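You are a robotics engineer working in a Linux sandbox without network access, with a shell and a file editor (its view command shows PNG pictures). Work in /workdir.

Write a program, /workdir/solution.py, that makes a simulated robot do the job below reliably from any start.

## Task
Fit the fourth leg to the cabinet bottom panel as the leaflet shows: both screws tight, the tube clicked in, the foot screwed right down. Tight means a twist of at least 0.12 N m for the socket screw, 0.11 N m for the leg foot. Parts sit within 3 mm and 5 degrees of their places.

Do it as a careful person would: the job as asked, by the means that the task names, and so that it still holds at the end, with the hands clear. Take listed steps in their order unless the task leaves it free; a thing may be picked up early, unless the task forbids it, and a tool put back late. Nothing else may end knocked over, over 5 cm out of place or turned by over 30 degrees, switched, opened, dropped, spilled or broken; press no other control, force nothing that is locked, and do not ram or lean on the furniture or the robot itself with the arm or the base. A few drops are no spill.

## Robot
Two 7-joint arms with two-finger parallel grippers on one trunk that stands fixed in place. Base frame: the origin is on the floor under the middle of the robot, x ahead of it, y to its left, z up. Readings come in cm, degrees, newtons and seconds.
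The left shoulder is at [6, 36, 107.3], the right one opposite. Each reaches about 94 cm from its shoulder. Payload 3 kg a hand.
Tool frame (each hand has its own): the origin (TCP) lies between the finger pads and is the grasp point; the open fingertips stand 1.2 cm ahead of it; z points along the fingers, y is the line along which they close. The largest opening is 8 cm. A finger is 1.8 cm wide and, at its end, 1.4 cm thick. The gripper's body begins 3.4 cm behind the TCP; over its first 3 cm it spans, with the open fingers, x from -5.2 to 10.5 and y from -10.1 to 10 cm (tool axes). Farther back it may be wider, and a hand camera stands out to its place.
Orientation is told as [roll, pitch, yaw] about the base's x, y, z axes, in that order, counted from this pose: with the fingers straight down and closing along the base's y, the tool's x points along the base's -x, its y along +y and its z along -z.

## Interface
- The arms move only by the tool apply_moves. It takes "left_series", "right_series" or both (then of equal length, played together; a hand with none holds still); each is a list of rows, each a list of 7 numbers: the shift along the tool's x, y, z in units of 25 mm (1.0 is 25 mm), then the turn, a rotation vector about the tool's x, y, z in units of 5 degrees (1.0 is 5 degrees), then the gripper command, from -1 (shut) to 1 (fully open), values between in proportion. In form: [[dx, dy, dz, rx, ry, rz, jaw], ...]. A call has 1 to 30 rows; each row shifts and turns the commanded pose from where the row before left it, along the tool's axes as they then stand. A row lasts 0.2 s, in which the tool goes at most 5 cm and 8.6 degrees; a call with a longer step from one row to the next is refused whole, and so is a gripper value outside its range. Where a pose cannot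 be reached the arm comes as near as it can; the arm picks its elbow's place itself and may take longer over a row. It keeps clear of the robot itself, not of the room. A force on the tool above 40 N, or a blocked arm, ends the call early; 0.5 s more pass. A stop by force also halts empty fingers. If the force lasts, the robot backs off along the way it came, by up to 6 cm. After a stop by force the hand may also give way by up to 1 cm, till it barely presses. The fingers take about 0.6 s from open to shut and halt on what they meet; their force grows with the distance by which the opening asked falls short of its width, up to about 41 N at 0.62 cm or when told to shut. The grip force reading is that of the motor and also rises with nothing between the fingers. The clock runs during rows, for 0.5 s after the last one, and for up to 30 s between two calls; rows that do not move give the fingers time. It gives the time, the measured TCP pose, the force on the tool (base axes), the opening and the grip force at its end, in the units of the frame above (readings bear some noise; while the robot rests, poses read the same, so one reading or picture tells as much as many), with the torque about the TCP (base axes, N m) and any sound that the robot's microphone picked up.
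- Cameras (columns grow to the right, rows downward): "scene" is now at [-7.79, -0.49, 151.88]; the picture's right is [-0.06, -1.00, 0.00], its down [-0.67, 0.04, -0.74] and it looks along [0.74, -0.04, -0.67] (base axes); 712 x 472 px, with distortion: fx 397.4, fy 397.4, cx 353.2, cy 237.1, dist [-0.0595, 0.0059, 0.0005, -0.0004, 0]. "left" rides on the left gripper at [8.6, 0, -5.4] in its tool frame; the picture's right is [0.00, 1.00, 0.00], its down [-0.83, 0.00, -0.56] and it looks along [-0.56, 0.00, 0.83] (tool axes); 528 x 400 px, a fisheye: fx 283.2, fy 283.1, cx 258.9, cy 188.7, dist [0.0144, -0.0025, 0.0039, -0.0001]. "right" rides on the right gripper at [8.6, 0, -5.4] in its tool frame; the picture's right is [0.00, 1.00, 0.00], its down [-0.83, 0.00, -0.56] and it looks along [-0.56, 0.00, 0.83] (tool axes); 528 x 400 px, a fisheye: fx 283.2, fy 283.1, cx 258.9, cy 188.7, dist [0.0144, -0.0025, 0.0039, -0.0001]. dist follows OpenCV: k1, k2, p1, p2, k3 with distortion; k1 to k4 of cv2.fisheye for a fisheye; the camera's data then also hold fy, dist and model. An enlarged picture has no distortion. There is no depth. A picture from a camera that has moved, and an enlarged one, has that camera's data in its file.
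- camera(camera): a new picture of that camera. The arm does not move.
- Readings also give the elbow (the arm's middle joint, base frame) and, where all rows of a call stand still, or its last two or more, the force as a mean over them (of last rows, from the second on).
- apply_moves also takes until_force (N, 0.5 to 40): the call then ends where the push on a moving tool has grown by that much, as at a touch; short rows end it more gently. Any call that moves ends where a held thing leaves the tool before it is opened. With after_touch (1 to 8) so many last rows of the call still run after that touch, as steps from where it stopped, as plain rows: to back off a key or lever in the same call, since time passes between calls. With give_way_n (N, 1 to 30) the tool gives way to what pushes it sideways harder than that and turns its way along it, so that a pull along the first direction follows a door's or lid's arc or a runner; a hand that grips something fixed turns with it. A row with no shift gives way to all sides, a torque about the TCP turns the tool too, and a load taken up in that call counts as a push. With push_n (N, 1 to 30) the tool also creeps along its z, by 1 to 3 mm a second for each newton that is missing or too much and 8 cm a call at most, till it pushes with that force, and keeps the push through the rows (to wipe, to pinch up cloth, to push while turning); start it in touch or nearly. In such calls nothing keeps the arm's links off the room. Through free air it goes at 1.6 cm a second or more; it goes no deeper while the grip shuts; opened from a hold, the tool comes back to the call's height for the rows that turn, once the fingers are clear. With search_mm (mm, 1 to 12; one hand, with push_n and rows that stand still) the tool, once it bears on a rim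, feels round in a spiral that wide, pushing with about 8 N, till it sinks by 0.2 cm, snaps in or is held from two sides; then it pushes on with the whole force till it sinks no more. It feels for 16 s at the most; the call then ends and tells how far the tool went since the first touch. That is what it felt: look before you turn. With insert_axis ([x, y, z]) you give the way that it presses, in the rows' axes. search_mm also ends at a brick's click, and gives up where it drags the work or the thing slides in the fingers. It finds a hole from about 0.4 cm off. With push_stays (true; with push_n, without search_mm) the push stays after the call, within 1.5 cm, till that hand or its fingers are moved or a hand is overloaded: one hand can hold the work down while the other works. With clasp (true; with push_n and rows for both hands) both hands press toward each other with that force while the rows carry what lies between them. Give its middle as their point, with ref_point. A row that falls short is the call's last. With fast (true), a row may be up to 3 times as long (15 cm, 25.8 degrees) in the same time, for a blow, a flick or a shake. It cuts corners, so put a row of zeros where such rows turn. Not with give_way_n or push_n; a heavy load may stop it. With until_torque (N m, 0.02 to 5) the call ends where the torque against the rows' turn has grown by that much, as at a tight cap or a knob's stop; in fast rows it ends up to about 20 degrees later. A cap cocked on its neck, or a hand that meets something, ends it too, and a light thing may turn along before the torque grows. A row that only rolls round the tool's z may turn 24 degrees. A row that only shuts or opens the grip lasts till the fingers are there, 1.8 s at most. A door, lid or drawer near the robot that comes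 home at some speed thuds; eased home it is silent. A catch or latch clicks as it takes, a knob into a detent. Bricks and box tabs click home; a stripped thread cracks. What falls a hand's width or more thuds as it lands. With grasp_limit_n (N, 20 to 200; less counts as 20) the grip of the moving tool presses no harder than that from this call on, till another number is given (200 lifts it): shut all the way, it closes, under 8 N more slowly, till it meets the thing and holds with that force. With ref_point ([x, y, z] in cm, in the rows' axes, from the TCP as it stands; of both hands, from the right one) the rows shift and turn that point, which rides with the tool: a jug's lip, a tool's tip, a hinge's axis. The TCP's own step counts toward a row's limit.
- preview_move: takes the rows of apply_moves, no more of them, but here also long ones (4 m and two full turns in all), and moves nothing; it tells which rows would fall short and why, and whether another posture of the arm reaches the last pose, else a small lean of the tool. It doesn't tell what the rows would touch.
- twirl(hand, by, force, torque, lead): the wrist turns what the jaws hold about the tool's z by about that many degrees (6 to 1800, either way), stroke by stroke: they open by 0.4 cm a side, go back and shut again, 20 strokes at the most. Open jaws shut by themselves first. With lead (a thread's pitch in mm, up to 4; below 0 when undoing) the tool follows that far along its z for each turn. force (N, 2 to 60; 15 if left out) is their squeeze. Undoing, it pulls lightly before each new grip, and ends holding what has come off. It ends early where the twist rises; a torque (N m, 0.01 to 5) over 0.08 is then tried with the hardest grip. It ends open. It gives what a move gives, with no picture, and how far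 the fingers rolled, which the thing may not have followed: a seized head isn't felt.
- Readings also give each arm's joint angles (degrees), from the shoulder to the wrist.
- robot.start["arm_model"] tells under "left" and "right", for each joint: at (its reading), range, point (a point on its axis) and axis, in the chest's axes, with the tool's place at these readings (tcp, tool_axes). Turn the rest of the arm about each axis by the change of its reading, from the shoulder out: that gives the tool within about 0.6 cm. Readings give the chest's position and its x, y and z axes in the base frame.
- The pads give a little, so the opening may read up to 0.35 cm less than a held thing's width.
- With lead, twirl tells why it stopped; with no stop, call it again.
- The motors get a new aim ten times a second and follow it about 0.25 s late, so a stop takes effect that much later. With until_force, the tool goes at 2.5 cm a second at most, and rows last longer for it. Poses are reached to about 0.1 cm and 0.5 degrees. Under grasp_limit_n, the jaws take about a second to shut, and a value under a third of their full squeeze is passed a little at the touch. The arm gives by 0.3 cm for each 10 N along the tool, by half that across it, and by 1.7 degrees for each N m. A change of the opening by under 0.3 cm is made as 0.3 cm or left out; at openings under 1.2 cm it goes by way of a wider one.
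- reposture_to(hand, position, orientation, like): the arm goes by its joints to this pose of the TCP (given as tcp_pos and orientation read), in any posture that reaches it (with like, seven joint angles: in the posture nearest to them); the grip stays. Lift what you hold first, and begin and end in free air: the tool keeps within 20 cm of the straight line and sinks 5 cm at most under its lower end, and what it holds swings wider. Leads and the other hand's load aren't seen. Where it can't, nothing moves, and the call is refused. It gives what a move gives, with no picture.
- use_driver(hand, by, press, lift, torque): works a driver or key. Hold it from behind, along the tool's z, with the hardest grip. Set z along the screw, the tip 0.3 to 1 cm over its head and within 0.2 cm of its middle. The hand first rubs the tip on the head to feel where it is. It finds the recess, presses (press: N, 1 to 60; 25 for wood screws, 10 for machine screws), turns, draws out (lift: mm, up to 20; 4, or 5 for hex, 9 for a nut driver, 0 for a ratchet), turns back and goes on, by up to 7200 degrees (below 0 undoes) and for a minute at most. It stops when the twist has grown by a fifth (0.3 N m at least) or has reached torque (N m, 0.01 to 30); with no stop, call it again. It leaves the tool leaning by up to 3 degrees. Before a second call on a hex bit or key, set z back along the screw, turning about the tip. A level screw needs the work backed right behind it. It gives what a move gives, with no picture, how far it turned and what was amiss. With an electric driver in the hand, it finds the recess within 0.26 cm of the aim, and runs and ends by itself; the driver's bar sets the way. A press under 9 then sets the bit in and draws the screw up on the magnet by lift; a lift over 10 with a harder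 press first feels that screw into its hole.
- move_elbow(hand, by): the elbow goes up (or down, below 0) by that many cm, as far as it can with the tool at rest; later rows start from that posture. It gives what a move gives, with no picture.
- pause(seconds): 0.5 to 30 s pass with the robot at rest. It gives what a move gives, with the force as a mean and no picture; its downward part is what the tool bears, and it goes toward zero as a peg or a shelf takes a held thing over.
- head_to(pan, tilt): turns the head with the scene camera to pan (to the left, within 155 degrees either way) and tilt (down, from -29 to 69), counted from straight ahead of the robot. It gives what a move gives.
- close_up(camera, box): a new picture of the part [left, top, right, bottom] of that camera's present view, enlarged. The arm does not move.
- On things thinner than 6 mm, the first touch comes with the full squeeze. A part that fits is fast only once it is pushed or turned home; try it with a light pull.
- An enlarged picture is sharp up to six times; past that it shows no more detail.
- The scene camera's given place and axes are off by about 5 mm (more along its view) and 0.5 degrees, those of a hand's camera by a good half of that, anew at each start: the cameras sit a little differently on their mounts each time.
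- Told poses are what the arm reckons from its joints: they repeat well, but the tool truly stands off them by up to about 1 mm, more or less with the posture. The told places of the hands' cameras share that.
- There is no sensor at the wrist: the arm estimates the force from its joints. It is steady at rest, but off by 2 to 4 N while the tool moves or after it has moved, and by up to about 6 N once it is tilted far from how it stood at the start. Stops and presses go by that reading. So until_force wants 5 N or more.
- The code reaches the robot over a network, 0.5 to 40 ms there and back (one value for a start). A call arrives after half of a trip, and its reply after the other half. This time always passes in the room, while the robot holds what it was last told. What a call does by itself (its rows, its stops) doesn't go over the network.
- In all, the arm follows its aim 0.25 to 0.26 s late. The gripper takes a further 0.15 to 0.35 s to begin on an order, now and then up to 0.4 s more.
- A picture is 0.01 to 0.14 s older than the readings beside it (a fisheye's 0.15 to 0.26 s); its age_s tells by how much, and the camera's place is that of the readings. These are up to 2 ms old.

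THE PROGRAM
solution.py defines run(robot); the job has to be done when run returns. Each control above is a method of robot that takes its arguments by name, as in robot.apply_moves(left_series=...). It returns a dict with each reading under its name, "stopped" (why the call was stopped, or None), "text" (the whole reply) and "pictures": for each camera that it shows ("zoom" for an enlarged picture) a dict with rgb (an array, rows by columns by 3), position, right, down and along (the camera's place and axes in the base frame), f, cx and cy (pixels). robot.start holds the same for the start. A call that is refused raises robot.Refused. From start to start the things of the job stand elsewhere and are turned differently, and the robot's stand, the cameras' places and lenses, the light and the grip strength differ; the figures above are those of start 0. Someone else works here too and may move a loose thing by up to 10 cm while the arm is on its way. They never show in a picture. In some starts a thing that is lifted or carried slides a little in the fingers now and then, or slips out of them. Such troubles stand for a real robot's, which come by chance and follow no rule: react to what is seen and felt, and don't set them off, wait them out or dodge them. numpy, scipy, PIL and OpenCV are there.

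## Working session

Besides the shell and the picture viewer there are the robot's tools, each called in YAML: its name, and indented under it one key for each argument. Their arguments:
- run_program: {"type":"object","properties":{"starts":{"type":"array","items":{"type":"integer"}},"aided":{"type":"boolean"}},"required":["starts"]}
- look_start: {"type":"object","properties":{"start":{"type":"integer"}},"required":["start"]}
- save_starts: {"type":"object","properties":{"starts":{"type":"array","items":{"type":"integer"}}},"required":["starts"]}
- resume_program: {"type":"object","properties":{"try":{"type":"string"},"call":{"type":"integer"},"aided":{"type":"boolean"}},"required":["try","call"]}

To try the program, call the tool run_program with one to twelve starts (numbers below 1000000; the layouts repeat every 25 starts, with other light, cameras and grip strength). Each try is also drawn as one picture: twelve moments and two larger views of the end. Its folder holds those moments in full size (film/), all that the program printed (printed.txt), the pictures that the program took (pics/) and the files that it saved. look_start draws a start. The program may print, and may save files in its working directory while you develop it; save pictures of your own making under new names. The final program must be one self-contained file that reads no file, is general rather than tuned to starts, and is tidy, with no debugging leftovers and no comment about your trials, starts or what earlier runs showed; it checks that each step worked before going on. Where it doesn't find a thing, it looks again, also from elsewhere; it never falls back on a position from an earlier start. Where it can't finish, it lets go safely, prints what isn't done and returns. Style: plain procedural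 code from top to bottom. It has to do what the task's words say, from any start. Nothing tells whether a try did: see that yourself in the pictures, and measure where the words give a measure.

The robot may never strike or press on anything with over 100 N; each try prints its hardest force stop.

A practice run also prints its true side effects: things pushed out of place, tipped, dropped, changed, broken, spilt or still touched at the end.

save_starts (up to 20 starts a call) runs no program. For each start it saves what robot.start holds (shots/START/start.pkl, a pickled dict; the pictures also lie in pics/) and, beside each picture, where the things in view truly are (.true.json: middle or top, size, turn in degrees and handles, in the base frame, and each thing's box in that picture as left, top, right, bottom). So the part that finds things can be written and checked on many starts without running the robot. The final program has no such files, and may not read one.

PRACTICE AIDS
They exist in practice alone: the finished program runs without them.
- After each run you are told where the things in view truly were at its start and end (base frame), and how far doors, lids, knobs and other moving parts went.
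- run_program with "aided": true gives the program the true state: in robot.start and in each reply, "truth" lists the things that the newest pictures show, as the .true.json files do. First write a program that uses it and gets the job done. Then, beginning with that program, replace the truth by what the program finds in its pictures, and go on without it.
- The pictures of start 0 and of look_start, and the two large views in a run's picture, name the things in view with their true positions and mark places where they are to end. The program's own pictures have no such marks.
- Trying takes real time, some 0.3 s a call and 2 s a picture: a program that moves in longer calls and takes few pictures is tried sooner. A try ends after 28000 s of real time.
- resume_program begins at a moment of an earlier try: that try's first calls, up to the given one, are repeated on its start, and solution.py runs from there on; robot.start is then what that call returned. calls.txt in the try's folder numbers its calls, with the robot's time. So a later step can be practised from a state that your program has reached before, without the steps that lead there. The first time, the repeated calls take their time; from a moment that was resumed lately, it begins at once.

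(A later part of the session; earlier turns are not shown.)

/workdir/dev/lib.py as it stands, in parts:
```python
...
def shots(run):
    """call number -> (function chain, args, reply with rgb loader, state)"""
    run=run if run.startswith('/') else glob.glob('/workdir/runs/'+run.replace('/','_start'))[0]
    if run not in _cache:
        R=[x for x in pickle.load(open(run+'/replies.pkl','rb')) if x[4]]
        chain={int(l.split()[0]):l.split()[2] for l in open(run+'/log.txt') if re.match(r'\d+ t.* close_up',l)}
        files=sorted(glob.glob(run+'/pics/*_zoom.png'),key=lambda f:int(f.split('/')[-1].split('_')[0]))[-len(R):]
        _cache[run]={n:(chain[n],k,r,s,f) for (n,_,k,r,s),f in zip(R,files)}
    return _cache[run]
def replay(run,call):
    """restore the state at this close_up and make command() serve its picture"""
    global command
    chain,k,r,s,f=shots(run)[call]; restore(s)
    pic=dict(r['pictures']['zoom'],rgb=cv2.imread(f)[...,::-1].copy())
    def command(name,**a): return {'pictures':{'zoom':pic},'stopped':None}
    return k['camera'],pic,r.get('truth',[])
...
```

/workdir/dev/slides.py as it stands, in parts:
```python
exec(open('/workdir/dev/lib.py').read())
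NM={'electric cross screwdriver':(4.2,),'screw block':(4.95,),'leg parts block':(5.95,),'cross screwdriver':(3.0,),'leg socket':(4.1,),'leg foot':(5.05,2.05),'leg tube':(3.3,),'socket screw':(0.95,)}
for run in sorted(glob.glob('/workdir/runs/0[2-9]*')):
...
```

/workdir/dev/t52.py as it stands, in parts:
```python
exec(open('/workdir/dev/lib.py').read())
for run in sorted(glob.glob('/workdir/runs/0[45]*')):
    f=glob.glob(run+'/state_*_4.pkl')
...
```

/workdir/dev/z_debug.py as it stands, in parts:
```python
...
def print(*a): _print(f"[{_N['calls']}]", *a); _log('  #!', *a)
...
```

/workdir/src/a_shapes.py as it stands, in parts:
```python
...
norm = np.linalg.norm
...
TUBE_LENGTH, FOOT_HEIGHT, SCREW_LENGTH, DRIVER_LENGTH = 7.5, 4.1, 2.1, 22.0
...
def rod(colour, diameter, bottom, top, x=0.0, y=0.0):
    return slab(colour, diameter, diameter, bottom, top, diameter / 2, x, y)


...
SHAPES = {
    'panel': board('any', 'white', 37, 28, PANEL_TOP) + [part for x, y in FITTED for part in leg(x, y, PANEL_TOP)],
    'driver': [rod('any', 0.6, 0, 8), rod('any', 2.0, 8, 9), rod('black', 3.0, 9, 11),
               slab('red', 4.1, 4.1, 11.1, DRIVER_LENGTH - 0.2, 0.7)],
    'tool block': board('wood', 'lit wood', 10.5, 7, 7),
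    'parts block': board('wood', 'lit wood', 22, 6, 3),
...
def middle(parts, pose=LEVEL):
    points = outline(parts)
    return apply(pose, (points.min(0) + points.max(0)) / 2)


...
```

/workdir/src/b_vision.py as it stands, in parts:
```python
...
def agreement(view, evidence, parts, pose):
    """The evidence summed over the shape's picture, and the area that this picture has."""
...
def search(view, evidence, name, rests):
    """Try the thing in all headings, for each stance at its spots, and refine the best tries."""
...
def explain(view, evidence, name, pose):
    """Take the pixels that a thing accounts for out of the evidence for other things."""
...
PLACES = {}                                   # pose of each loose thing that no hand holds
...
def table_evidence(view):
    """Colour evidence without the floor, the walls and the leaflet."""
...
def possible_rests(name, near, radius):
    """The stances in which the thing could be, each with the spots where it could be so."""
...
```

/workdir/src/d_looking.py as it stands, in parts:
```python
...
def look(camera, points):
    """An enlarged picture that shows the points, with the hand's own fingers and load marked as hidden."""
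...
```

```bash
cd /workdir; cat > dev/t54.py <<'E'
exec(open('/workdir/dev/lib.py').read())
models={d:SHAPES['foot'][:3]+[rod('black',d,2.9,3.75),rod('black',min(d,5.0)-0.1*(d<5.2),3.75,FOOT_HEIGHT)] for d in (5.26,5.1,4.95)}
res={d:[] for d in models}
for run in sorted(glob.glob('/workdir/runs/0[45]*')):
    if not os.path.exists(run+'/replies.pkl'): continue
    S=shots(run); cs=[c for c in S if 'foot' in S[c][0] and S[c][0].endswith('sight>look')]
    for call in cs[:2]:
        cam,pic,truth=replay(run,call)
        t=[t for t in truth if t['name']=='leg foot']
        if not t or 'foot' not in PLACES or norm(middle(SHAPES['foot'],PLACES['foot'])-t[0]['centre'])>3: continue
        view=look(cam,np.zeros((1,3))+[70,0,74]); ev=table_evidence(view)
        for n in PLACES:
            if n not in('foot','tube'): explain(view,ev,n,PLACES[n])
        ti=int(np.argmin(np.abs(np.array([0,60,90,180])-t[0]['tilt']))); s=f"{run[-12:]} {call} {t[0]['tilt']}:"
        for d in models:
            SHAPES['foot']=models[d]; sc=[]
            for rest in possible_rests('foot',np.array(t[0]['centre']),3.5):
                p,sh=search(view,ev,'foot',[rest]); sc.append(agreement(view,ev,SHAPES['foot'],p)[0] if p is not None else 0)
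            m=sc[ti]/max(x for i,x in enumerate(sc) if i!=ti); res[d].append((ti,m)); s+=' %.2f'%m
        if min(res[d][-1][1] for d in res)<1.03: print(s,flush=True)
for d in res:
    a=np.array(res[d]); print(d,[(i,int((a[:,0]==i).sum()),np.round(np.percentile(a[a[:,0]==i,1],(0,20,50)),2)) for i in range(4) if (a[:,0]==i).any()])
E
timeout 560 python3 dev/t54.py
```

```text
041_start138 143 5: 1.01 1.04 1.06
041_start139 200 0: 1.03 1.08 1.10
042_start145 415 60: 1.06 1.01 0.96
042_start146 404 60: 1.05 1.01 0.96
044_start152 325 0: 1.03 1.08 1.11
044_start155 364 0: 1.02 1.08 1.11
044_start155 368 0: 1.01 1.07 1.10
044_start157 424 60: 1.08 1.07 1.03
044_start158 359 0: 0.95 1.03 1.08
044_start158 363 0: 1.01 1.10 1.15
044_start160 371 60: 1.04 1.03 1.00
050_start155 364 0: 1.03 1.09 1.11
050_start155 368 0: 1.01 1.07 1.09
053_start155 364 0: 1.02 1.08 1.11
054_start162 293 0: 1.01 1.07 1.10
054_start162 297 0: 1.01 1.07 1.10
054_start164 317 0: 1.00 1.07 1.09
054_start164 321 0: 1.00 1.06 1.09
054_start165 326 60: 1.06 1.02 0.98
054_start166 324 0: 1.00 1.09 1.13
054_start166 328 0: 0.97 1.04 1.09
054_start167 389 60: 1.03 0.98 0.94
054_start169 326 0: 0.98 1.06 1.10
054_start169 330 0: 1.00 1.00 1.00
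054_start170 297 60: 1.06 1.01 0.96
054_start171 310 60: 1.05 1.01 0.96
054_start172 300 0: 1.02 1.09 1.11
5.26 [(0, 38, array([0.95, 1.01, 1.03])), (1, 20, array([1.03, 1.06, 1.08]))]
5.1 [(0, 38, array([1.  , 1.07, 1.09])), (1, 20, array([0.98, 1.01, 1.08]))]
4.95 [(0, 38, array([1.  , 1.09, 1.1 ])), (1, 20, array([0.94, 0.96, 1.06]))]
```

```bash
cd /workdir; wc -l src/*.py; cat src/a_shapes.py src/b_vision.py
```

```text
   204 src/a_shapes.py
   462 src/b_vision.py
   310 src/c_motion.py
   380 src/d_looking.py
   506 src/e_handling.py
   508 src/f_job.py
  2370 total
"""Fit the fourth levelling leg to the cabinet bottom panel.

The left hand assembles: socket, two screws, tube, foot. The right hand fetches what the
left one cannot reach. Things are found by fitting their shapes to the pictures.
Lengths are in cm and angles in degrees; a pose is a 4 x 4 matrix in the base frame.
"""
import contextlib
import functools
import heapq
import itertools

import cv2
import numpy as np
from scipy.optimize import least_squares, minimize
from scipy.spatial.transform import Rotation

# ---------------------------------------------------------------- poses

X, Y, Z = np.eye(3)
inv = np.linalg.inv
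norm = np.linalg.norm


def unit(vector):
    return np.asarray(vector, float) / max(norm(vector), 1e-9)


def shift(x=0.0, y=0.0, z=0.0):
    pose = np.eye(4)
    pose[:3, 3] = x, y, z
    return pose


def turn(axis, angle=1.0):
    """Turn about the axis by the angle times the axis' length."""
    pose = np.eye(4)
    pose[:3, :3] = cv2.Rodrigues(np.radians(angle) * np.asarray(axis, float))[0]
    return pose


def turn_vector(pose):
    return np.degrees(Rotation.from_matrix(pose[:3, :3]).as_rotvec())


def swing(source, target):
    """The smallest turn that takes one direction to another."""
    return turn(unit(np.cross(source, target)), angle_between(source, target))


def angle_between(a, b):
    return np.degrees(np.arctan2(norm(np.cross(a, b)), np.dot(a, b)))


def apply(pose, points):
    return np.asarray(points) @ pose[:3, :3].T + pose[:3, 3]


def about(point, motion):
    """The motion, taken about the given point instead of the origin."""
    return shift(*point) @ motion @ shift(*-np.asarray(point))


def heading(vector):
    return np.degrees(np.arctan2(vector[1], vector[0]))


def wrap(angle, period=360):
    return (angle + period / 2) % period - period / 2


def distance(a, b):
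    return norm(a[:3, 3] - b[:3, 3])


def turn_between(a, b):
    return norm(turn_vector(inv(a) @ b))


def grid(x_range, y_range, step):
    return np.mgrid[x_range[0]:x_range[1]:step, y_range[0]:y_range[1]:step].reshape(2, -1).T


# ---------------------------------------------------------------- shapes

TABLE = 74.0
PANEL_TOP = 1.9
SEAT = shift(12.2, -8.75, PANEL_TOP)          # the free socket's place on the panel
FITTED = [(-12.2, -8.75), (-12.2, 8.75), (12.2, 8.75)]
PEG_HOLES = [(0, -1.2, 0), (0, 1.2, 0)]
SCREW_HOLES = [(-3.3, 0, 0), (3.3, 0, 0)]
SCREW_STANDS = [(-2.5, 0, 2.2), (2.5, 0, 2.2)]  # where the screws' tips are in their block
PEG, PLATE, BOSS = 0.9, 0.5, 2.6              # heights of the socket, from the underside of its plate
TUBE_LENGTH, FOOT_HEIGHT, SCREW_LENGTH, DRIVER_LENGTH = 7.5, 4.1, 2.1, 22.0
THREAD_LENGTH = 1.8
TUBE_TOP = PLATE + TUBE_LENGTH                # heights of a fitted leg over the panel
LEG_HEIGHT = TUBE_TOP + FOOT_HEIGHT - THREAD_LENGTH


def slab(colour, length, width, bottom, top, corner=0.0, x=0.0, y=0.0):
    """A box with rounded upright edges, with points on its edges and points inside it."""
    middle = np.array([x, y, (bottom + top) / 2])
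    half = np.array([length, width, top - bottom]) / 2
    rim = []
    for quarter, signs in enumerate(((1, 1), (-1, 1), (-1, -1), (1, -1))):
        for angle in np.linspace(0, np.pi / 2, 7 if corner else 1) + quarter * np.pi / 2:
            rim.append((half[:2] - corner) * signs + corner * np.array([np.cos(angle), np.sin(angle)]))
    edges = np.array([(*point, z) for point in rim for z in (-half[2], half[2])])
    steps = [np.linspace(-1, 1, int(min(2 + size / 1.5, 7))) * max(size - 0.25 - 0.3 * corner, 0) for size in half]
    inner = np.unique(list(itertools.product(*steps)), axis=0)
    return dict(colour=colour, middle=middle, half=half, corner=corner, outline=edges + middle, inner=inner + middle)


def rod(colour, diameter, bottom, top, x=0.0, y=0.0):
    return slab(colour, diameter, diameter, bottom, top, diameter / 2, x, y)


def board(side, face, length, width, height):
    return [slab(side, length, width, 0, height), slab(face, length, width, height - 0.01, height)]


def leg(x=0.0, y=0.0, z=0.0):
    """Plate, boss, tube and foot of a fitted leg."""
    return [slab('black', 8.8, 4.8, z, z + PLATE, 0.8, x, y), rod('black', 4.1, z + PLATE, z + BOSS, x, y),
            rod('any', 3.4, z + BOSS, z + TUBE_TOP, x, y), rod('black', 5.1, z + LEG_HEIGHT - 1.2, z + LEG_HEIGHT, x, y)]


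# Each thing is a list of parts, stacked along its z. The socket's origin is under its
# plate, the driver's and the screw's at the tip, the foot's at the end of its stud. The tube's
# origin is its middle, and its z points to the countersunk end, which takes the foot.
SHAPES = {
    'panel': board('any', 'white', 37, 28, PANEL_TOP) + [part for x, y in FITTED for part in leg(x, y, PANEL_TOP)],
    'driver': [rod('any', 0.6, 0, 8), rod('any', 2.0, 8, 9), rod('black', 3.0, 9, 11),
               slab('red', 4.1, 4.1, 11.1, DRIVER_LENGTH - 0.2, 0.7)],
    'tool block': board('wood', 'lit wood', 10.5, 7, 7),
    'parts block': board('wood', 'lit wood', 22, 6, 3),
    'screw block': board('wood', 'lit wood', 10, 5, 3),
    'screwdriver': [rod('any', 0.6, -15.7, -4.7), rod('orange', 2.5, -5.3, -3.3),
                    rod('orange', 2.9, 3.1, 4.7), rod('black', 3.1, -3.3, 3.1)],
    'socket': leg()[:2],
    'foot': [rod('black', 1.6, 0, 0.2), rod('black', 2.05, 0.2, THREAD_LENGTH), rod('black', 2.9, THREAD_LENGTH, 2.9),
             rod('black', 5.26, 2.9, 3.75), rod('black', 5.0, 3.75, FOOT_HEIGHT)],
    'tube': [rod('grey', 3.4, -TUBE_LENGTH / 2, TUBE_LENGTH / 2)],
    'screw': [rod('steel', 0.38, 0, 0.15), rod('steel', 0.57, 0.15, 1.6),
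              rod('steel', 1.05, 1.6, 1.95), rod('steel', 0.87, 1.95, SCREW_LENGTH)],
}

# The end of the driver, with its point.
BIT = [rod('any', 0.55, 0.8, 2.5), rod('any', 0.65, 2.5, 4.0)]
BIT[0]['outline'] = np.vstack([BIT[0]['outline'], (0, 0, 0)])

# The edges, as radius and depth, that show on the tube's two ends.
COUNTERSUNK_END = [(1.7, 0), (1.28, 0), (1.175, 0.12)]
CHAMFERED_END = [(1.6, 0), (1.175, 0)]

# The ways in which each thing rests on a level top, before it is turned about the upright and shifted.
LEVEL = np.eye(4)
STANCES = {
    'panel': [LEVEL],
    'driver': [shift(z=0.6), shift(x=-14, z=2.05) @ turn(Y, 90)],
    'tool block': [LEVEL],
    'parts block': [LEVEL],
    'screw block': [LEVEL],
    'screwdriver': [shift(z=1.5) @ turn(Y, 90)],
    'socket': [shift(z=0.95) @ turn(Y, 12.5), shift(z=PEG)],
    'foot': [LEVEL, shift(x=-2, z=0.85) @ turn(Y, 60), shift(x=-2, z=2.5) @ turn(Y, 90),
             shift(z=FOOT_HEIGHT) @ turn(Y, 180)],
    'tube': [shift(z=1.7) @ turn(Y, 90), shift(z=TUBE_LENGTH / 2)],
    'screw': [shift(x=-1.17, z=0.24) @ turn(Y, 80), shift(z=SCREW_LENGTH) @ turn(Y, 180)],
}


def outline(parts, pose=LEVEL):
    return apply(pose, np.vstack([part['outline'] for part in parts]))


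def middle(parts, pose=LEVEL):
    points = outline(parts)
    return apply(pose, (points.min(0) + points.max(0)) / 2)


def skin(parts, step=1.7):
    """Points spread over the parts' surfaces."""
    points = []
    for part in parts:
        half, corner = part['half'], part['corner']
        box = np.array(list(itertools.product(*[np.linspace(-size, size, int(2 * size / step) + 2) for size in half])))
        box = box[np.isclose(np.abs(box), half).any(1)]
        core = np.clip(box[:, :2], corner - half[:2], half[:2] - corner)
        beyond = box[:, :2] - core
        box[:, :2] = core + beyond * corner / np.maximum(norm(beyond, axis=1, keepdims=True), corner + 1e-9)
        points.append(box + part['middle'])
    return np.vstack(points)


def gaps(points, parts, pose):
    """Each point's distance from the parts; below zero inside them."""
    local = apply(inv(pose), points)[:, None]
    corners = np.array([part['corner'] for part in parts])
    out = np.abs(local - [part['middle'] for part in parts]) - [part['half'] for part in parts]
    x, y, z = out[..., 0] + corners, out[..., 1] + corners, out[..., 2]
    side = np.hypot(np.maximum(x, 0), np.maximum(y, 0)) + np.minimum(np.maximum(x, y), 0) - corners
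    return (np.hypot(np.maximum(side, 0), np.maximum(z, 0)) + np.minimum(np.maximum(side, z), 0)).min(1)


# ---------------------------------------------------------------- pictures

def camera_pose(picture):
    pose = shift(*picture['position'])
    pose[:3, :3] = Rotation.from_matrix(np.transpose([picture[key] for key in ('right', 'down', 'along')])).as_matrix()
    return pose


def project(view, points):
    local = (np.asarray(points) - view['pose'][:3, 3]) @ view['pose'][:3, :3]
    return local[..., :2] / np.maximum(local[..., 2:], 0.5) * view['f'] + view['centre']


def back_project(view, pixels, height):
    """The points at that height which show at the pixels."""
    flat = (np.atleast_2d(pixels) - view['centre']) / view['f']
    rays = np.c_[flat, np.ones(len(flat))] @ view['pose'][:3, :3].T
    eye = view['pose'][:3, 3]
    return eye + rays * ((height - eye[2]) / np.minimum(rays[:, 2:], -1e-3))


def in_picture(view, points, border=0):
    pixels = project(view, points)
    return np.all((pixels >= border) & (pixels < np.array(view['light'].shape[::-1]) - 1 - border), axis=-1)


def make_view(picture):
    """An enlarged picture with its camera: grey values, and logarithms of brightness and of two colour ratios."""
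    rgb = cv2.GaussianBlur(picture['rgb'].astype(np.float32), (0, 0), 1.0)
    colour = np.log(rgb + 4)
    return dict(pose=camera_pose(picture), f=picture['f'], centre=np.array([picture['cx'], picture['cy']]),
                grey=rgb.mean(2), hidden=np.zeros(rgb.shape[:2], bool),
                light=colour.mean(2), warm=colour[..., 0] - colour[..., 2], red=colour[..., 0] - colour[..., 1])


def sample(image, pixels):
    pixels = np.asarray(pixels, np.float32)
    flat = pixels.reshape(-1, pixels.shape[-2], 2)
    values = cv2.remap(np.asarray(image, np.float32), flat, None, cv2.INTER_LINEAR, borderMode=cv2.BORDER_REPLICATE)
    return values.reshape(pixels.shape[:-1])


def pixels_per_cm(view, point):
    return view['f'] / ((point - view['pose'][:3, 3]) @ view['pose'][:3, 2])


def above(values, level, softness):
    return np.clip((values - level) / softness, -1, 1)


def colour_evidence(view, panel):
    """For each colour, how much each pixel speaks for it (1) or against it (-1).

    Colours are judged against the blue table top, which takes out the light's strength and cast.
    Where the white panel, whose mask is given, fills much of the picture, the table's colour is inferred from it.
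    """
    if panel.mean() > 0.4:
        ground, offsets = panel, (0.85, 0.32, 0.155)
    else:
        smooth = cv2.blur(view['warm'], (7, 7))
        lit = (view['light'] > np.median(view['light'][~panel]) - 0.7) & ~view['hidden']
        ground, offsets = lit & (smooth < np.percentile(smooth[lit], 4) + 0.08), (0, 0, 0)
    light, warm, red = (view[key] - np.median(view[key][ground]) + offset for key, offset in zip(('light', 'warm', 'red'), offsets))
    table = np.minimum(-above(cv2.blur(warm, (3, 3)), 0.115, 0.05), above(light, -1.3, 0.2))
    plain = np.minimum(-table, np.maximum(-above(warm, 0.52, 0.1), -above(light, -1.3, 0.2)))
    tinted = above(warm, 0.58, 0.1)
    wood = np.minimum(tinted, -above(red, 0.56, 0.06))
    evidence = {
        'white': np.minimum(plain, above(light, 0.42, 0.1)),
        'grey': np.minimum.reduce([plain, -above(light, 0.5, 0.1), np.maximum(above(light, -0.45, 0.15), 0.6)]),
        'black': np.minimum(plain, -above(light, -0.15, 0.15)),
        'wood': np.minimum(wood, 0.7 - 0.3 * above(light, 0.1, 0.15)),
        'lit wood': np.minimum(wood, 0.5 + 0.5 * above(light, 0.1, 0.15)),
        'orange': np.minimum.reduce([tinted, above(red, 0.5, 0.05), -above(red, 1.0, 0.1)]),
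        'red': above(red, 1.0, 0.15),
        'steel': np.minimum(-tinted, above(light, -0.3, 0.2)),
    }
    # Another thing may stand in front, so only bare table speaks fully against a colour.
    evidence = {key: np.maximum(value, -0.65 - 0.35 * table) for key, value in evidence.items()}
    evidence.update(any=-0.3 * table, table=table)
    return {key: value * ~view['hidden'] for key, value in evidence.items()}


def paint(view, parts, pose):
    """The picture region that the parts cover, and for each of its pixels the number of the part."""
    outlines = [project(view, apply(pose, part['outline'])) for part in parts]
    size = view['light'].shape[::-1]
    low = np.clip(np.min([points.min(0) for points in outlines], 0), 0, np.subtract(size, 1)).astype(int)
    high = np.clip(np.max([points.max(0) for points in outlines], 0) + 2, low + 1, size).astype(int)
    labels = np.zeros((high - low)[::-1], np.uint8)
    eye = (view['pose'][:3, 3] - pose[:3, 3]) @ pose[:3, 2]
    for index in np.argsort([-abs(part['middle'][2] - eye) for part in parts]):
        hull = cv2.convexHull(np.round(np.clip(outlines[index] - low, -3e4, 3e4) * 16).astype(np.int32))
        cv2.fillConvexPoly(labels, hull, int(index) + 1, shift=4)
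    return (slice(low[1], high[1]), slice(low[0], high[0])), labels


def agreement(view, evidence, parts, pose):
    """The evidence summed over the shape's picture, and the area that this picture has."""
    region, labels = paint(view, parts, pose)
    total = area = 0.0
    for number, part in enumerate(parts, 1):
        mask = (labels == number).view(np.uint8)
        count = cv2.countNonZero(mask)
        total += count * cv2.mean(evidence[part['colour']][region], mask)[0]
        area += count * (part['colour'] != 'any')
    return total, max(area, 1.0)


def silhouette(view, parts, pose, margin=0):
    region, labels = paint(view, parts, pose)
    mask = np.zeros(view['light'].shape, np.uint8)
    mask[region] = labels > 0
    return cv2.dilate(mask, np.ones((2 * margin + 1,) * 2, np.uint8)) > 0


def refine(view, evidence, parts, posed, steps, tolerance=0.02, stiffness=0.0):
    """Fit the shape, whose pose is posed(values). Gives the pose and the share of it that agrees."""
    steps = np.array(steps, float)
    area = agreement(view, evidence, parts, posed(0 * steps))[1]

    def misfit(values):
        return stiffness * values @ values - agreement(view, evidence, parts, posed(values * steps))[0] / area

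    values = 0 * steps
    for size in (1.0, 0.3):
        simplex = values + size * np.vstack([0 * steps, np.eye(len(steps))])
        values = minimize(misfit, values, method='Nelder-Mead', options=dict(
            initial_simplex=simplex, xatol=tolerance, fatol=1.0, maxfev=60 * len(steps))).x
    total, area = agreement(view, evidence, parts, posed(values * steps))
    return posed(values * steps), total / area


def slid(pose):
    """The poses that a thing takes when it is shifted and turned on a level top."""
    return lambda values: shift(*values[:2]) @ about(pose[:3, 3], turn(Z, values[2])) @ pose
< truncated lines 349-404 >
...] * (1 - share) + part['outline'][end] * share)
                normals.append(unit([edge[1], -edge[0]]))
    if not points:
        return points, normals
    points, normals = np.array(points), np.array(normals)
    covered = silhouette(view, parts, pose) | view['hidden']
    beside = project(view, apply(pose, points)) + 3 * normals
    visible = in_picture(view, apply(pose, points), 8) & (sample(covered, beside) < 0.5)
    return points[visible], normals[visible]


def fit_outline(view, parts, posed, spreads, reaches):
    """Fit a shape's outline to the edges of something dark on a light ground.

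    The pose is posed(values), and the values are expected within their spreads. One more value is the
    width by which all edges seem to lie too far out. Gives the pose and the share of the outline that is on an edge.
    """
    spreads = np.r_[spreads, 0.03]
    values = np.zeros(len(spreads))
    scale = pixels_per_cm(view, middle(parts, posed(values)))
    for reach in reaches:
        points, normals = rim_points(view, parts, posed(values))
        if len(points) < 12:
            return posed(values), 0.0
        pixels = project(view, apply(posed(values), points))
        offsets = np.arange(-int(reach * scale) - 2, int(reach * scale) + 3)
        slopes = np.gradient(sample(view['grey'], pixels[:, None] + offsets[:, None] * normals[:, None]), axis=1)
        peaks = np.maximum(slopes - 0.7 * slopes.max(1, keepdims=True), 0)
        peaks *= np.abs(offsets - offsets[slopes.argmax(1), None]) < 5
        edges = pixels + normals * (peaks @ offsets / (peaks.sum(1) + 1e-6))[:, None]
        strong = slopes.max(1) > max(0.25 * np.percentile(slopes.max(1), 80), 1.0)

        def misses(values):
            return np.sum((project(view, apply(posed(values), points)) - edges) * normals, axis=1)[strong] / scale + values[-1]

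        def residuals(values):
            bounded = np.arctan(misses(values) / (0.15 * reach)) * 0.15 * reach
            return np.r_[bounded / (0.004 * np.sqrt(len(points))), values / spreads]

        values = least_squares(residuals, values, x_scale=spreads).x
    return posed(values), np.sum(np.abs(misses(values)) < 0.04) / len(points)


def find_tip(view, pose):
    """Lay the outline of the driver's bit on its faint edges. Gives the tip's place and the mean contrast."""
    points, normals = rim_points(view, BIT, pose)
    shifts = grid((-1.6, 1.6), (-1.6, 1.6), 0.02) * pixels_per_cm(view, pose[:3, 3])
    spots = project(view, apply(pose, points)) + shifts[:, None]
    contrast = sample(view['light'], spots + 3 * normals) - sample(view['light'], spots - 3 * normals)
    contrast = np.clip(contrast, -0.1, 0.1).mean(1)
    return back_project(view, project(view, pose[:3, 3]) + shifts[contrast.argmax()], pose[2, 3])[0], contrast.max()


def fit_tube_end(view, end, rings):
    """Lay the tube's flanks and the rings (radius, depth) of one end on the picture's edges. Gives their mean contrast."""
    eye = apply(inv(end), view['pose'][:3, 3])
    facing = np.arctan2(eye[1], eye[0])
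    points, ways = [], []
    for (radius, depth), angle in itertools.product(rings, np.radians(np.arange(0, 360, 6))):
        if not depth or np.cos(angle) < -0.3:
            points.append([radius * np.cos(facing + angle), radius * np.sin(facing + angle), -depth])
            ways.append([-np.sin(facing + angle), np.cos(facing + angle), 0])
    for side, depth in itertools.product((-1, 1), np.arange(0.3, 2.3, 0.07)):
        angle = facing + side * np.arccos(min(1.7 / norm(eye[:2]), 1))
        points.append([1.7 * np.cos(angle), 1.7 * np.sin(angle), -depth])
        ways.append(Z)
    along = project(view, apply(end, np.add(points, 0.01 * np.array(ways)))) - project(view, apply(end, points))
    normals = along[:, ::-1] * [1, -1] / norm(along, axis=1, keepdims=True)
    scale = pixels_per_cm(view, end[:3, 3])

    def contrast(images, pixels, reach):
        light, warm = (sample(image, pixels + reach * normals) - sample(image, pixels - reach * normals) for image in images)
        return np.tanh(np.hypot(light, 2 * warm) / 0.15).mean(-1)

    def pixels(values):
        return project(view, apply(shift(*view['pose'][:3, :3] @ values[:3]) @ end @ turn([*values[3:], 0], 10), points))

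    values, best = np.zeros(5), 0.0
    for reach in (0.06, 0.035, 0.02):
        images = [cv2.GaussianBlur(view[key], (0, 0), 0.6 * reach * scale) for key in ('light', 'warm')]
        if not best:
            shifts = grid((-1.3, 1.3), (-1.3, 1.3), 0.04)
            values[:2] = shifts[contrast(images, pixels(values) + scale * shifts[:, None], reach * scale).argmax()]
        simplex = values + reach * np.vstack([np.zeros(5), np.diag([1, 1, 6, 3, 3])])
        fit = minimize(lambda values: -contrast(images, pixels(values), reach * scale), values,
                       method='Nelder-Mead', options=dict(initial_simplex=simplex, xatol=0.003, fatol=1.0))
        values, best = fit.x, -fit.fun
    return best


def round_spots(view, point):
    """The middles and diameters of the round dark spots on the light, level top that the point lies on."""
    size = int(1.8 * pixels_per_cm(view, point)) | 1
    white = cv2.morphologyEx(view['grey'], cv2.MORPH_CLOSE, np.ones((size, size), np.uint8))
    dark = (view['grey'] < 0.65 * white) & (white > 0.4 * white.max()) & ~view['hidden']
    spots = []
    for contour in cv2.findContours(dark.astype(np.uint8), cv2.RETR_LIST, cv2.CHAIN_APPROX_NONE)[0]:
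        rim = back_project(view, contour[:, 0], point[2])
        moments = cv2.moments(rim[:, :2].astype(np.float32))
        diameter = 2 * np.sqrt(moments['m00'] / np.pi)
        if 0.35 < diameter < 1.35:
            centre = np.array([moments['m10'] / moments['m00'], moments['m01'] / moments['m00'], point[2]])
            if norm(rim - centre, axis=1).max() < 0.65 * diameter:
                spots.append((centre, diameter))
    return spots


def find_holes(view, expected):
    """The seat's pose and the pixels of its four holes, or None. The pose is headed like the expected one."""
    spots = round_spots(view, expected[:3, 3])
    pegs, pilots = ([centre for centre, diameter in spots if (diameter > 0.8) == wide] for wide in (True, False))
    for pair, ends in itertools.product(itertools.permutations(pegs, 2), itertools.permutations(pilots, 2)):
        holes = np.array(pair + ends)
        seat = shift(*holes.mean(0)) @ turn(Z, heading(ends[1] - ends[0]))
        if turn_between(seat, expected) < 90 and np.abs(apply(seat, PEG_HOLES + SCREW_HOLES) - holes).max() < 0.25:
            return seat, project(view, holes)
    return None


# ---------------------------------------------------------------- what is where

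PLACES = {}                                   # pose of each loose thing that no hand holds
HELD = {}                                     # hand: name of the thing and its pose in the tool frame
LET_GO = {name: [] for name in SHAPES}        # for each thing, the points where it has left a hand
HOMES = {}                                    # where the things belong that have to go back
DONE = []                                     # the finished parts of the job
TROUBLES = []                                 # what has gone wrong in the present step, since the last slip
EDGES = {}                                    # the table top's near, right and left edge
BACK_EDGE = 101.0                             # the leaflet stands behind this
SEARCH_ORDER = [['panel'], ['driver'], ['tool block'], ['parts block'], ['screw block'],
                ['socket'], ['screwdriver'], ['foot', 'tube']]
THINGS = sum(SEARCH_ORDER, [])


def seat():
    return PLACES['panel'] @ SEAT


def upright(name):
    return PLACES[name][2, 2] > 0.7


def on_table(points, margin):
    x, y = np.asarray(points)[..., 0], np.asarray(points)[..., 1]
    return ((x > EDGES['near'] + margin) & (x < BACK_EDGE)
            & (y > EDGES['right'] + margin) & (y < EDGES['left'] - margin))


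def table_evidence(view):
    """Colour evidence without the floor, the walls and the leaflet."""
    panel = np.zeros_like(view['hidden'])
    if 'panel' in PLACES:
        panel = silhouette(view, SHAPES['panel'][1:2], PLACES['panel']) & ~silhouette(view, SHAPES['panel'][2:], PLACES['panel'])
    evidence = colour_evidence(view, panel & ~view['hidden'])
    rows, columns = np.indices(view['light'].shape)
    ground = back_project(view, np.c_[columns.ravel(), rows.ravel()], TABLE)
    if not EDGES:
        bare = cv2.erode(evidence['table'], np.ones((5, 5))).ravel() > 0.5
        (near, right, _), (_, left, _) = np.percentile(ground[bare], (0.1, 99.9), axis=0)
        EDGES.update(near=near, right=right, left=left)
    outside = ~on_table(ground, -1.0).reshape(rows.shape)
    for key in ('white', 'grey', 'black', 'wood', 'lit wood', 'orange'):
        evidence[key][outside] = np.minimum(evidence[key][outside], -0.2)
    return evidence


def ground_heights(points, name):
    """For each point, the height over the table of the top that the thing would lie on there."""
    heights = np.zeros(len(points))
    for support, height in (('panel', PANEL_TOP), ('parts block', 3 * bool(LET_GO[name]))):
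        if support in PLACES and support != name:
            heights[gaps(points * [1, 1, 0] + TABLE * Z, SHAPES[support][:1], PLACES[support]) <= 0.01] = height
    return heights


def possible_rests(name, near, radius):
    """The stances in which the thing could be, each with the spots where it could be so."""
    spots = grid((EDGES['near'], BACK_EDGE), (EDGES['right'], EDGES['left']), 1.4)
    spots = np.c_[spots, np.full(len(spots), TABLE)]
    if name == 'tool block' and 'driver' in PLACES and upright('driver'):
        near, radius = PLACES['driver'][:3, 3], 3.5
    if near is not None:
        spots = spots[norm(spots[:, :2] - near[:2], axis=1) < radius]
    grounds = spots + np.outer(ground_heights(spots, name), Z) if name in ('foot', 'tube') or LET_GO[name] else spots
    rests = [(stance, grounds) for stance in STANCES[name]]
    if name == 'driver':
        in_block = norm(spots - PLACES['tool block'][:3, 3], axis=1) < 3 if 'tool block' in PLACES else slice(None)
        return [(STANCES[name][0], spots[in_block])] + rests[1:] * bool(LET_GO[name])
    if name == 'socket' and 'parts block' in PLACES:
        off_block = gaps(spots, SHAPES['parts block'], PLACES['parts block'])
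        in_holes = [(LEVEL, spots[off_block < 1] + 3 * Z)]
        if not LET_GO[name]:
            return in_holes + [(STANCES[name][0], spots[off_block > 4])]
        if 'panel' in PLACES:
            in_holes.append((LEVEL, grounds[norm(grounds - seat()[:3, 3], axis=1) < 1.5]))
        return in_holes + rests
    return rests


def seek(view, evidence, names, near=None, radius=np.inf):
    """Search for things that may be taken for each other. Gives the poses that explain the picture best."""
    results = []
    for order in itertools.permutations(names):
        rest = {key: value.copy() for key, value in evidence.items()}
        found, total = {}, 0.0
        for name in order:
            pose, share = search(view, rest, name, possible_rests(name, near, radius))
            if share > 0.25:
                found[name] = pose
                total += agreement(view, rest, SHAPES[name], pose)[0]
                explain(view, rest, name, pose)
        results.append((total, found))
    return max(results, key=lambda result: result[0])[1]


def steel_evidence(view, scale):
    """How much each pixel speaks for a loose screw.

    That is the neutral colour on the table and the blocks, the grey on the panel, and the light on the socket's plate.
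    """
    evidence, light = table_evidence(view), view['light']
    steel = np.maximum.reduce([evidence[key] for key in ('white', 'grey', 'black')])
    steel[silhouette(view, SHAPES['panel'][:1], PLACES['panel'], int(0.2 * scale))] = 0
    top = silhouette(view, [slab('any', 36.5, 27.5, PANEL_TOP, PANEL_TOP)], PLACES['panel'])
    if top.any():
        shade = np.percentile(light[top], 85) - light[top]
        steel[top] = np.minimum(above(shade, 0.4, 0.1), -above(shade, 1.12, 0.1))
    plate = silhouette(view, [slab('any', 8.4, 4.4, PLATE, PLATE, 0.8)], seat())
    sheen = cv2.morphologyEx(light, cv2.MORPH_TOPHAT, np.ones((int(1.6 * scale),) * 2, np.uint8))
    steel[plate] = above(sheen[plate], 0.35, 0.1)
    for operation, size in ((cv2.MORPH_OPEN, 0.22), (cv2.MORPH_CLOSE, 0.4), (cv2.MORPH_OPEN, 0.3)):
        steel = cv2.morphologyEx(steel, operation, cv2.getStructuringElement(cv2.MORPH_ELLIPSE, (int(size * scale) | 1,) * 2))
    return steel * ~view['hidden']


def spot_screw(view, point, least=0.0):
    """The pose of the likeliest fallen screw in a picture about the point, and a score of its likeness.

    With a least score, a screw that stands on its head is looked for too. From afar it is a mere blob, which gets that score.
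    """
    scale = pixels_per_cm(view, point)
    steel = steel_evidence(view, scale)
    blobs = dict(view, grey=cv2.GaussianBlur(-50 * steel, (0, 0), 0.04 * scale))
    known = view['hidden'].copy()
    for name, pose in PLACES.items():
        rods = [part for part in SHAPES[name] if part['corner'] == part['half'][0]]
        if rods and name != 'screw':
            known |= silhouette(view, rods, pose, int(0.4 * scale))
    fits = []
    for contour in cv2.findContours((steel > 0.2).astype(np.uint8), cv2.RETR_LIST, cv2.CHAIN_APPROX_NONE)[0]:
        for height in (3, PANEL_TOP + PLATE, PANEL_TOP, 0):
            rim = back_project(view, contour[:, 0], TABLE + height + 0.4) - 0.4 * Z
            spot = rim.mean(0)
            if room(np.array([spot - 0.1 * Z]), ['screw']) < 0:
                break
        radius = cv2.minEnclosingCircle(rim[:, :2].astype(np.float32))[1]
        whole = in_picture(view, rim + 0.4 * Z, 3).all() and sample(known, contour[:, 0]).mean() < 0.6
        axis = heading(np.linalg.svd(rim - spot, full_matrices=False)[2][0])
        stances = [turn(Z, angle) @ STANCES['screw'][0] for angle in (axis, axis + 180)] * bool(0.7 < radius < 1.9)
        if least and whole and 0.35 < radius < 1.2 and height in (0, PANEL_TOP) and on_table(spot, 1):
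            if room(np.array([spot + 1.5 * Z]), ['screw']) > 1.4 and norm(spot[:2] - point[:2]) < 12:
                stances.append(STANCES['screw'][1])
                fits.append((shift(*spot) @ stances[-1], least))
        for stance in stances * bool(whole):
            pose, edged = fit_outline(blobs, SHAPES['screw'], slid(shift(*spot) @ stance), (0.3, 0.3, 15), (0.4, 0.25))
            if height == PANEL_TOP:
                pose, edged = fit_outline(view, SHAPES['screw'], slid(pose), (0.3, 0.3, 15), (0.2, 0.1))
            fits.append((pose, edged * np.divide(*agreement(view, {'steel': steel / 2 + 0.5}, SHAPES['screw'], pose))))
    return max(fits, key=lambda fit: fit[1], default=(None, 0))
```

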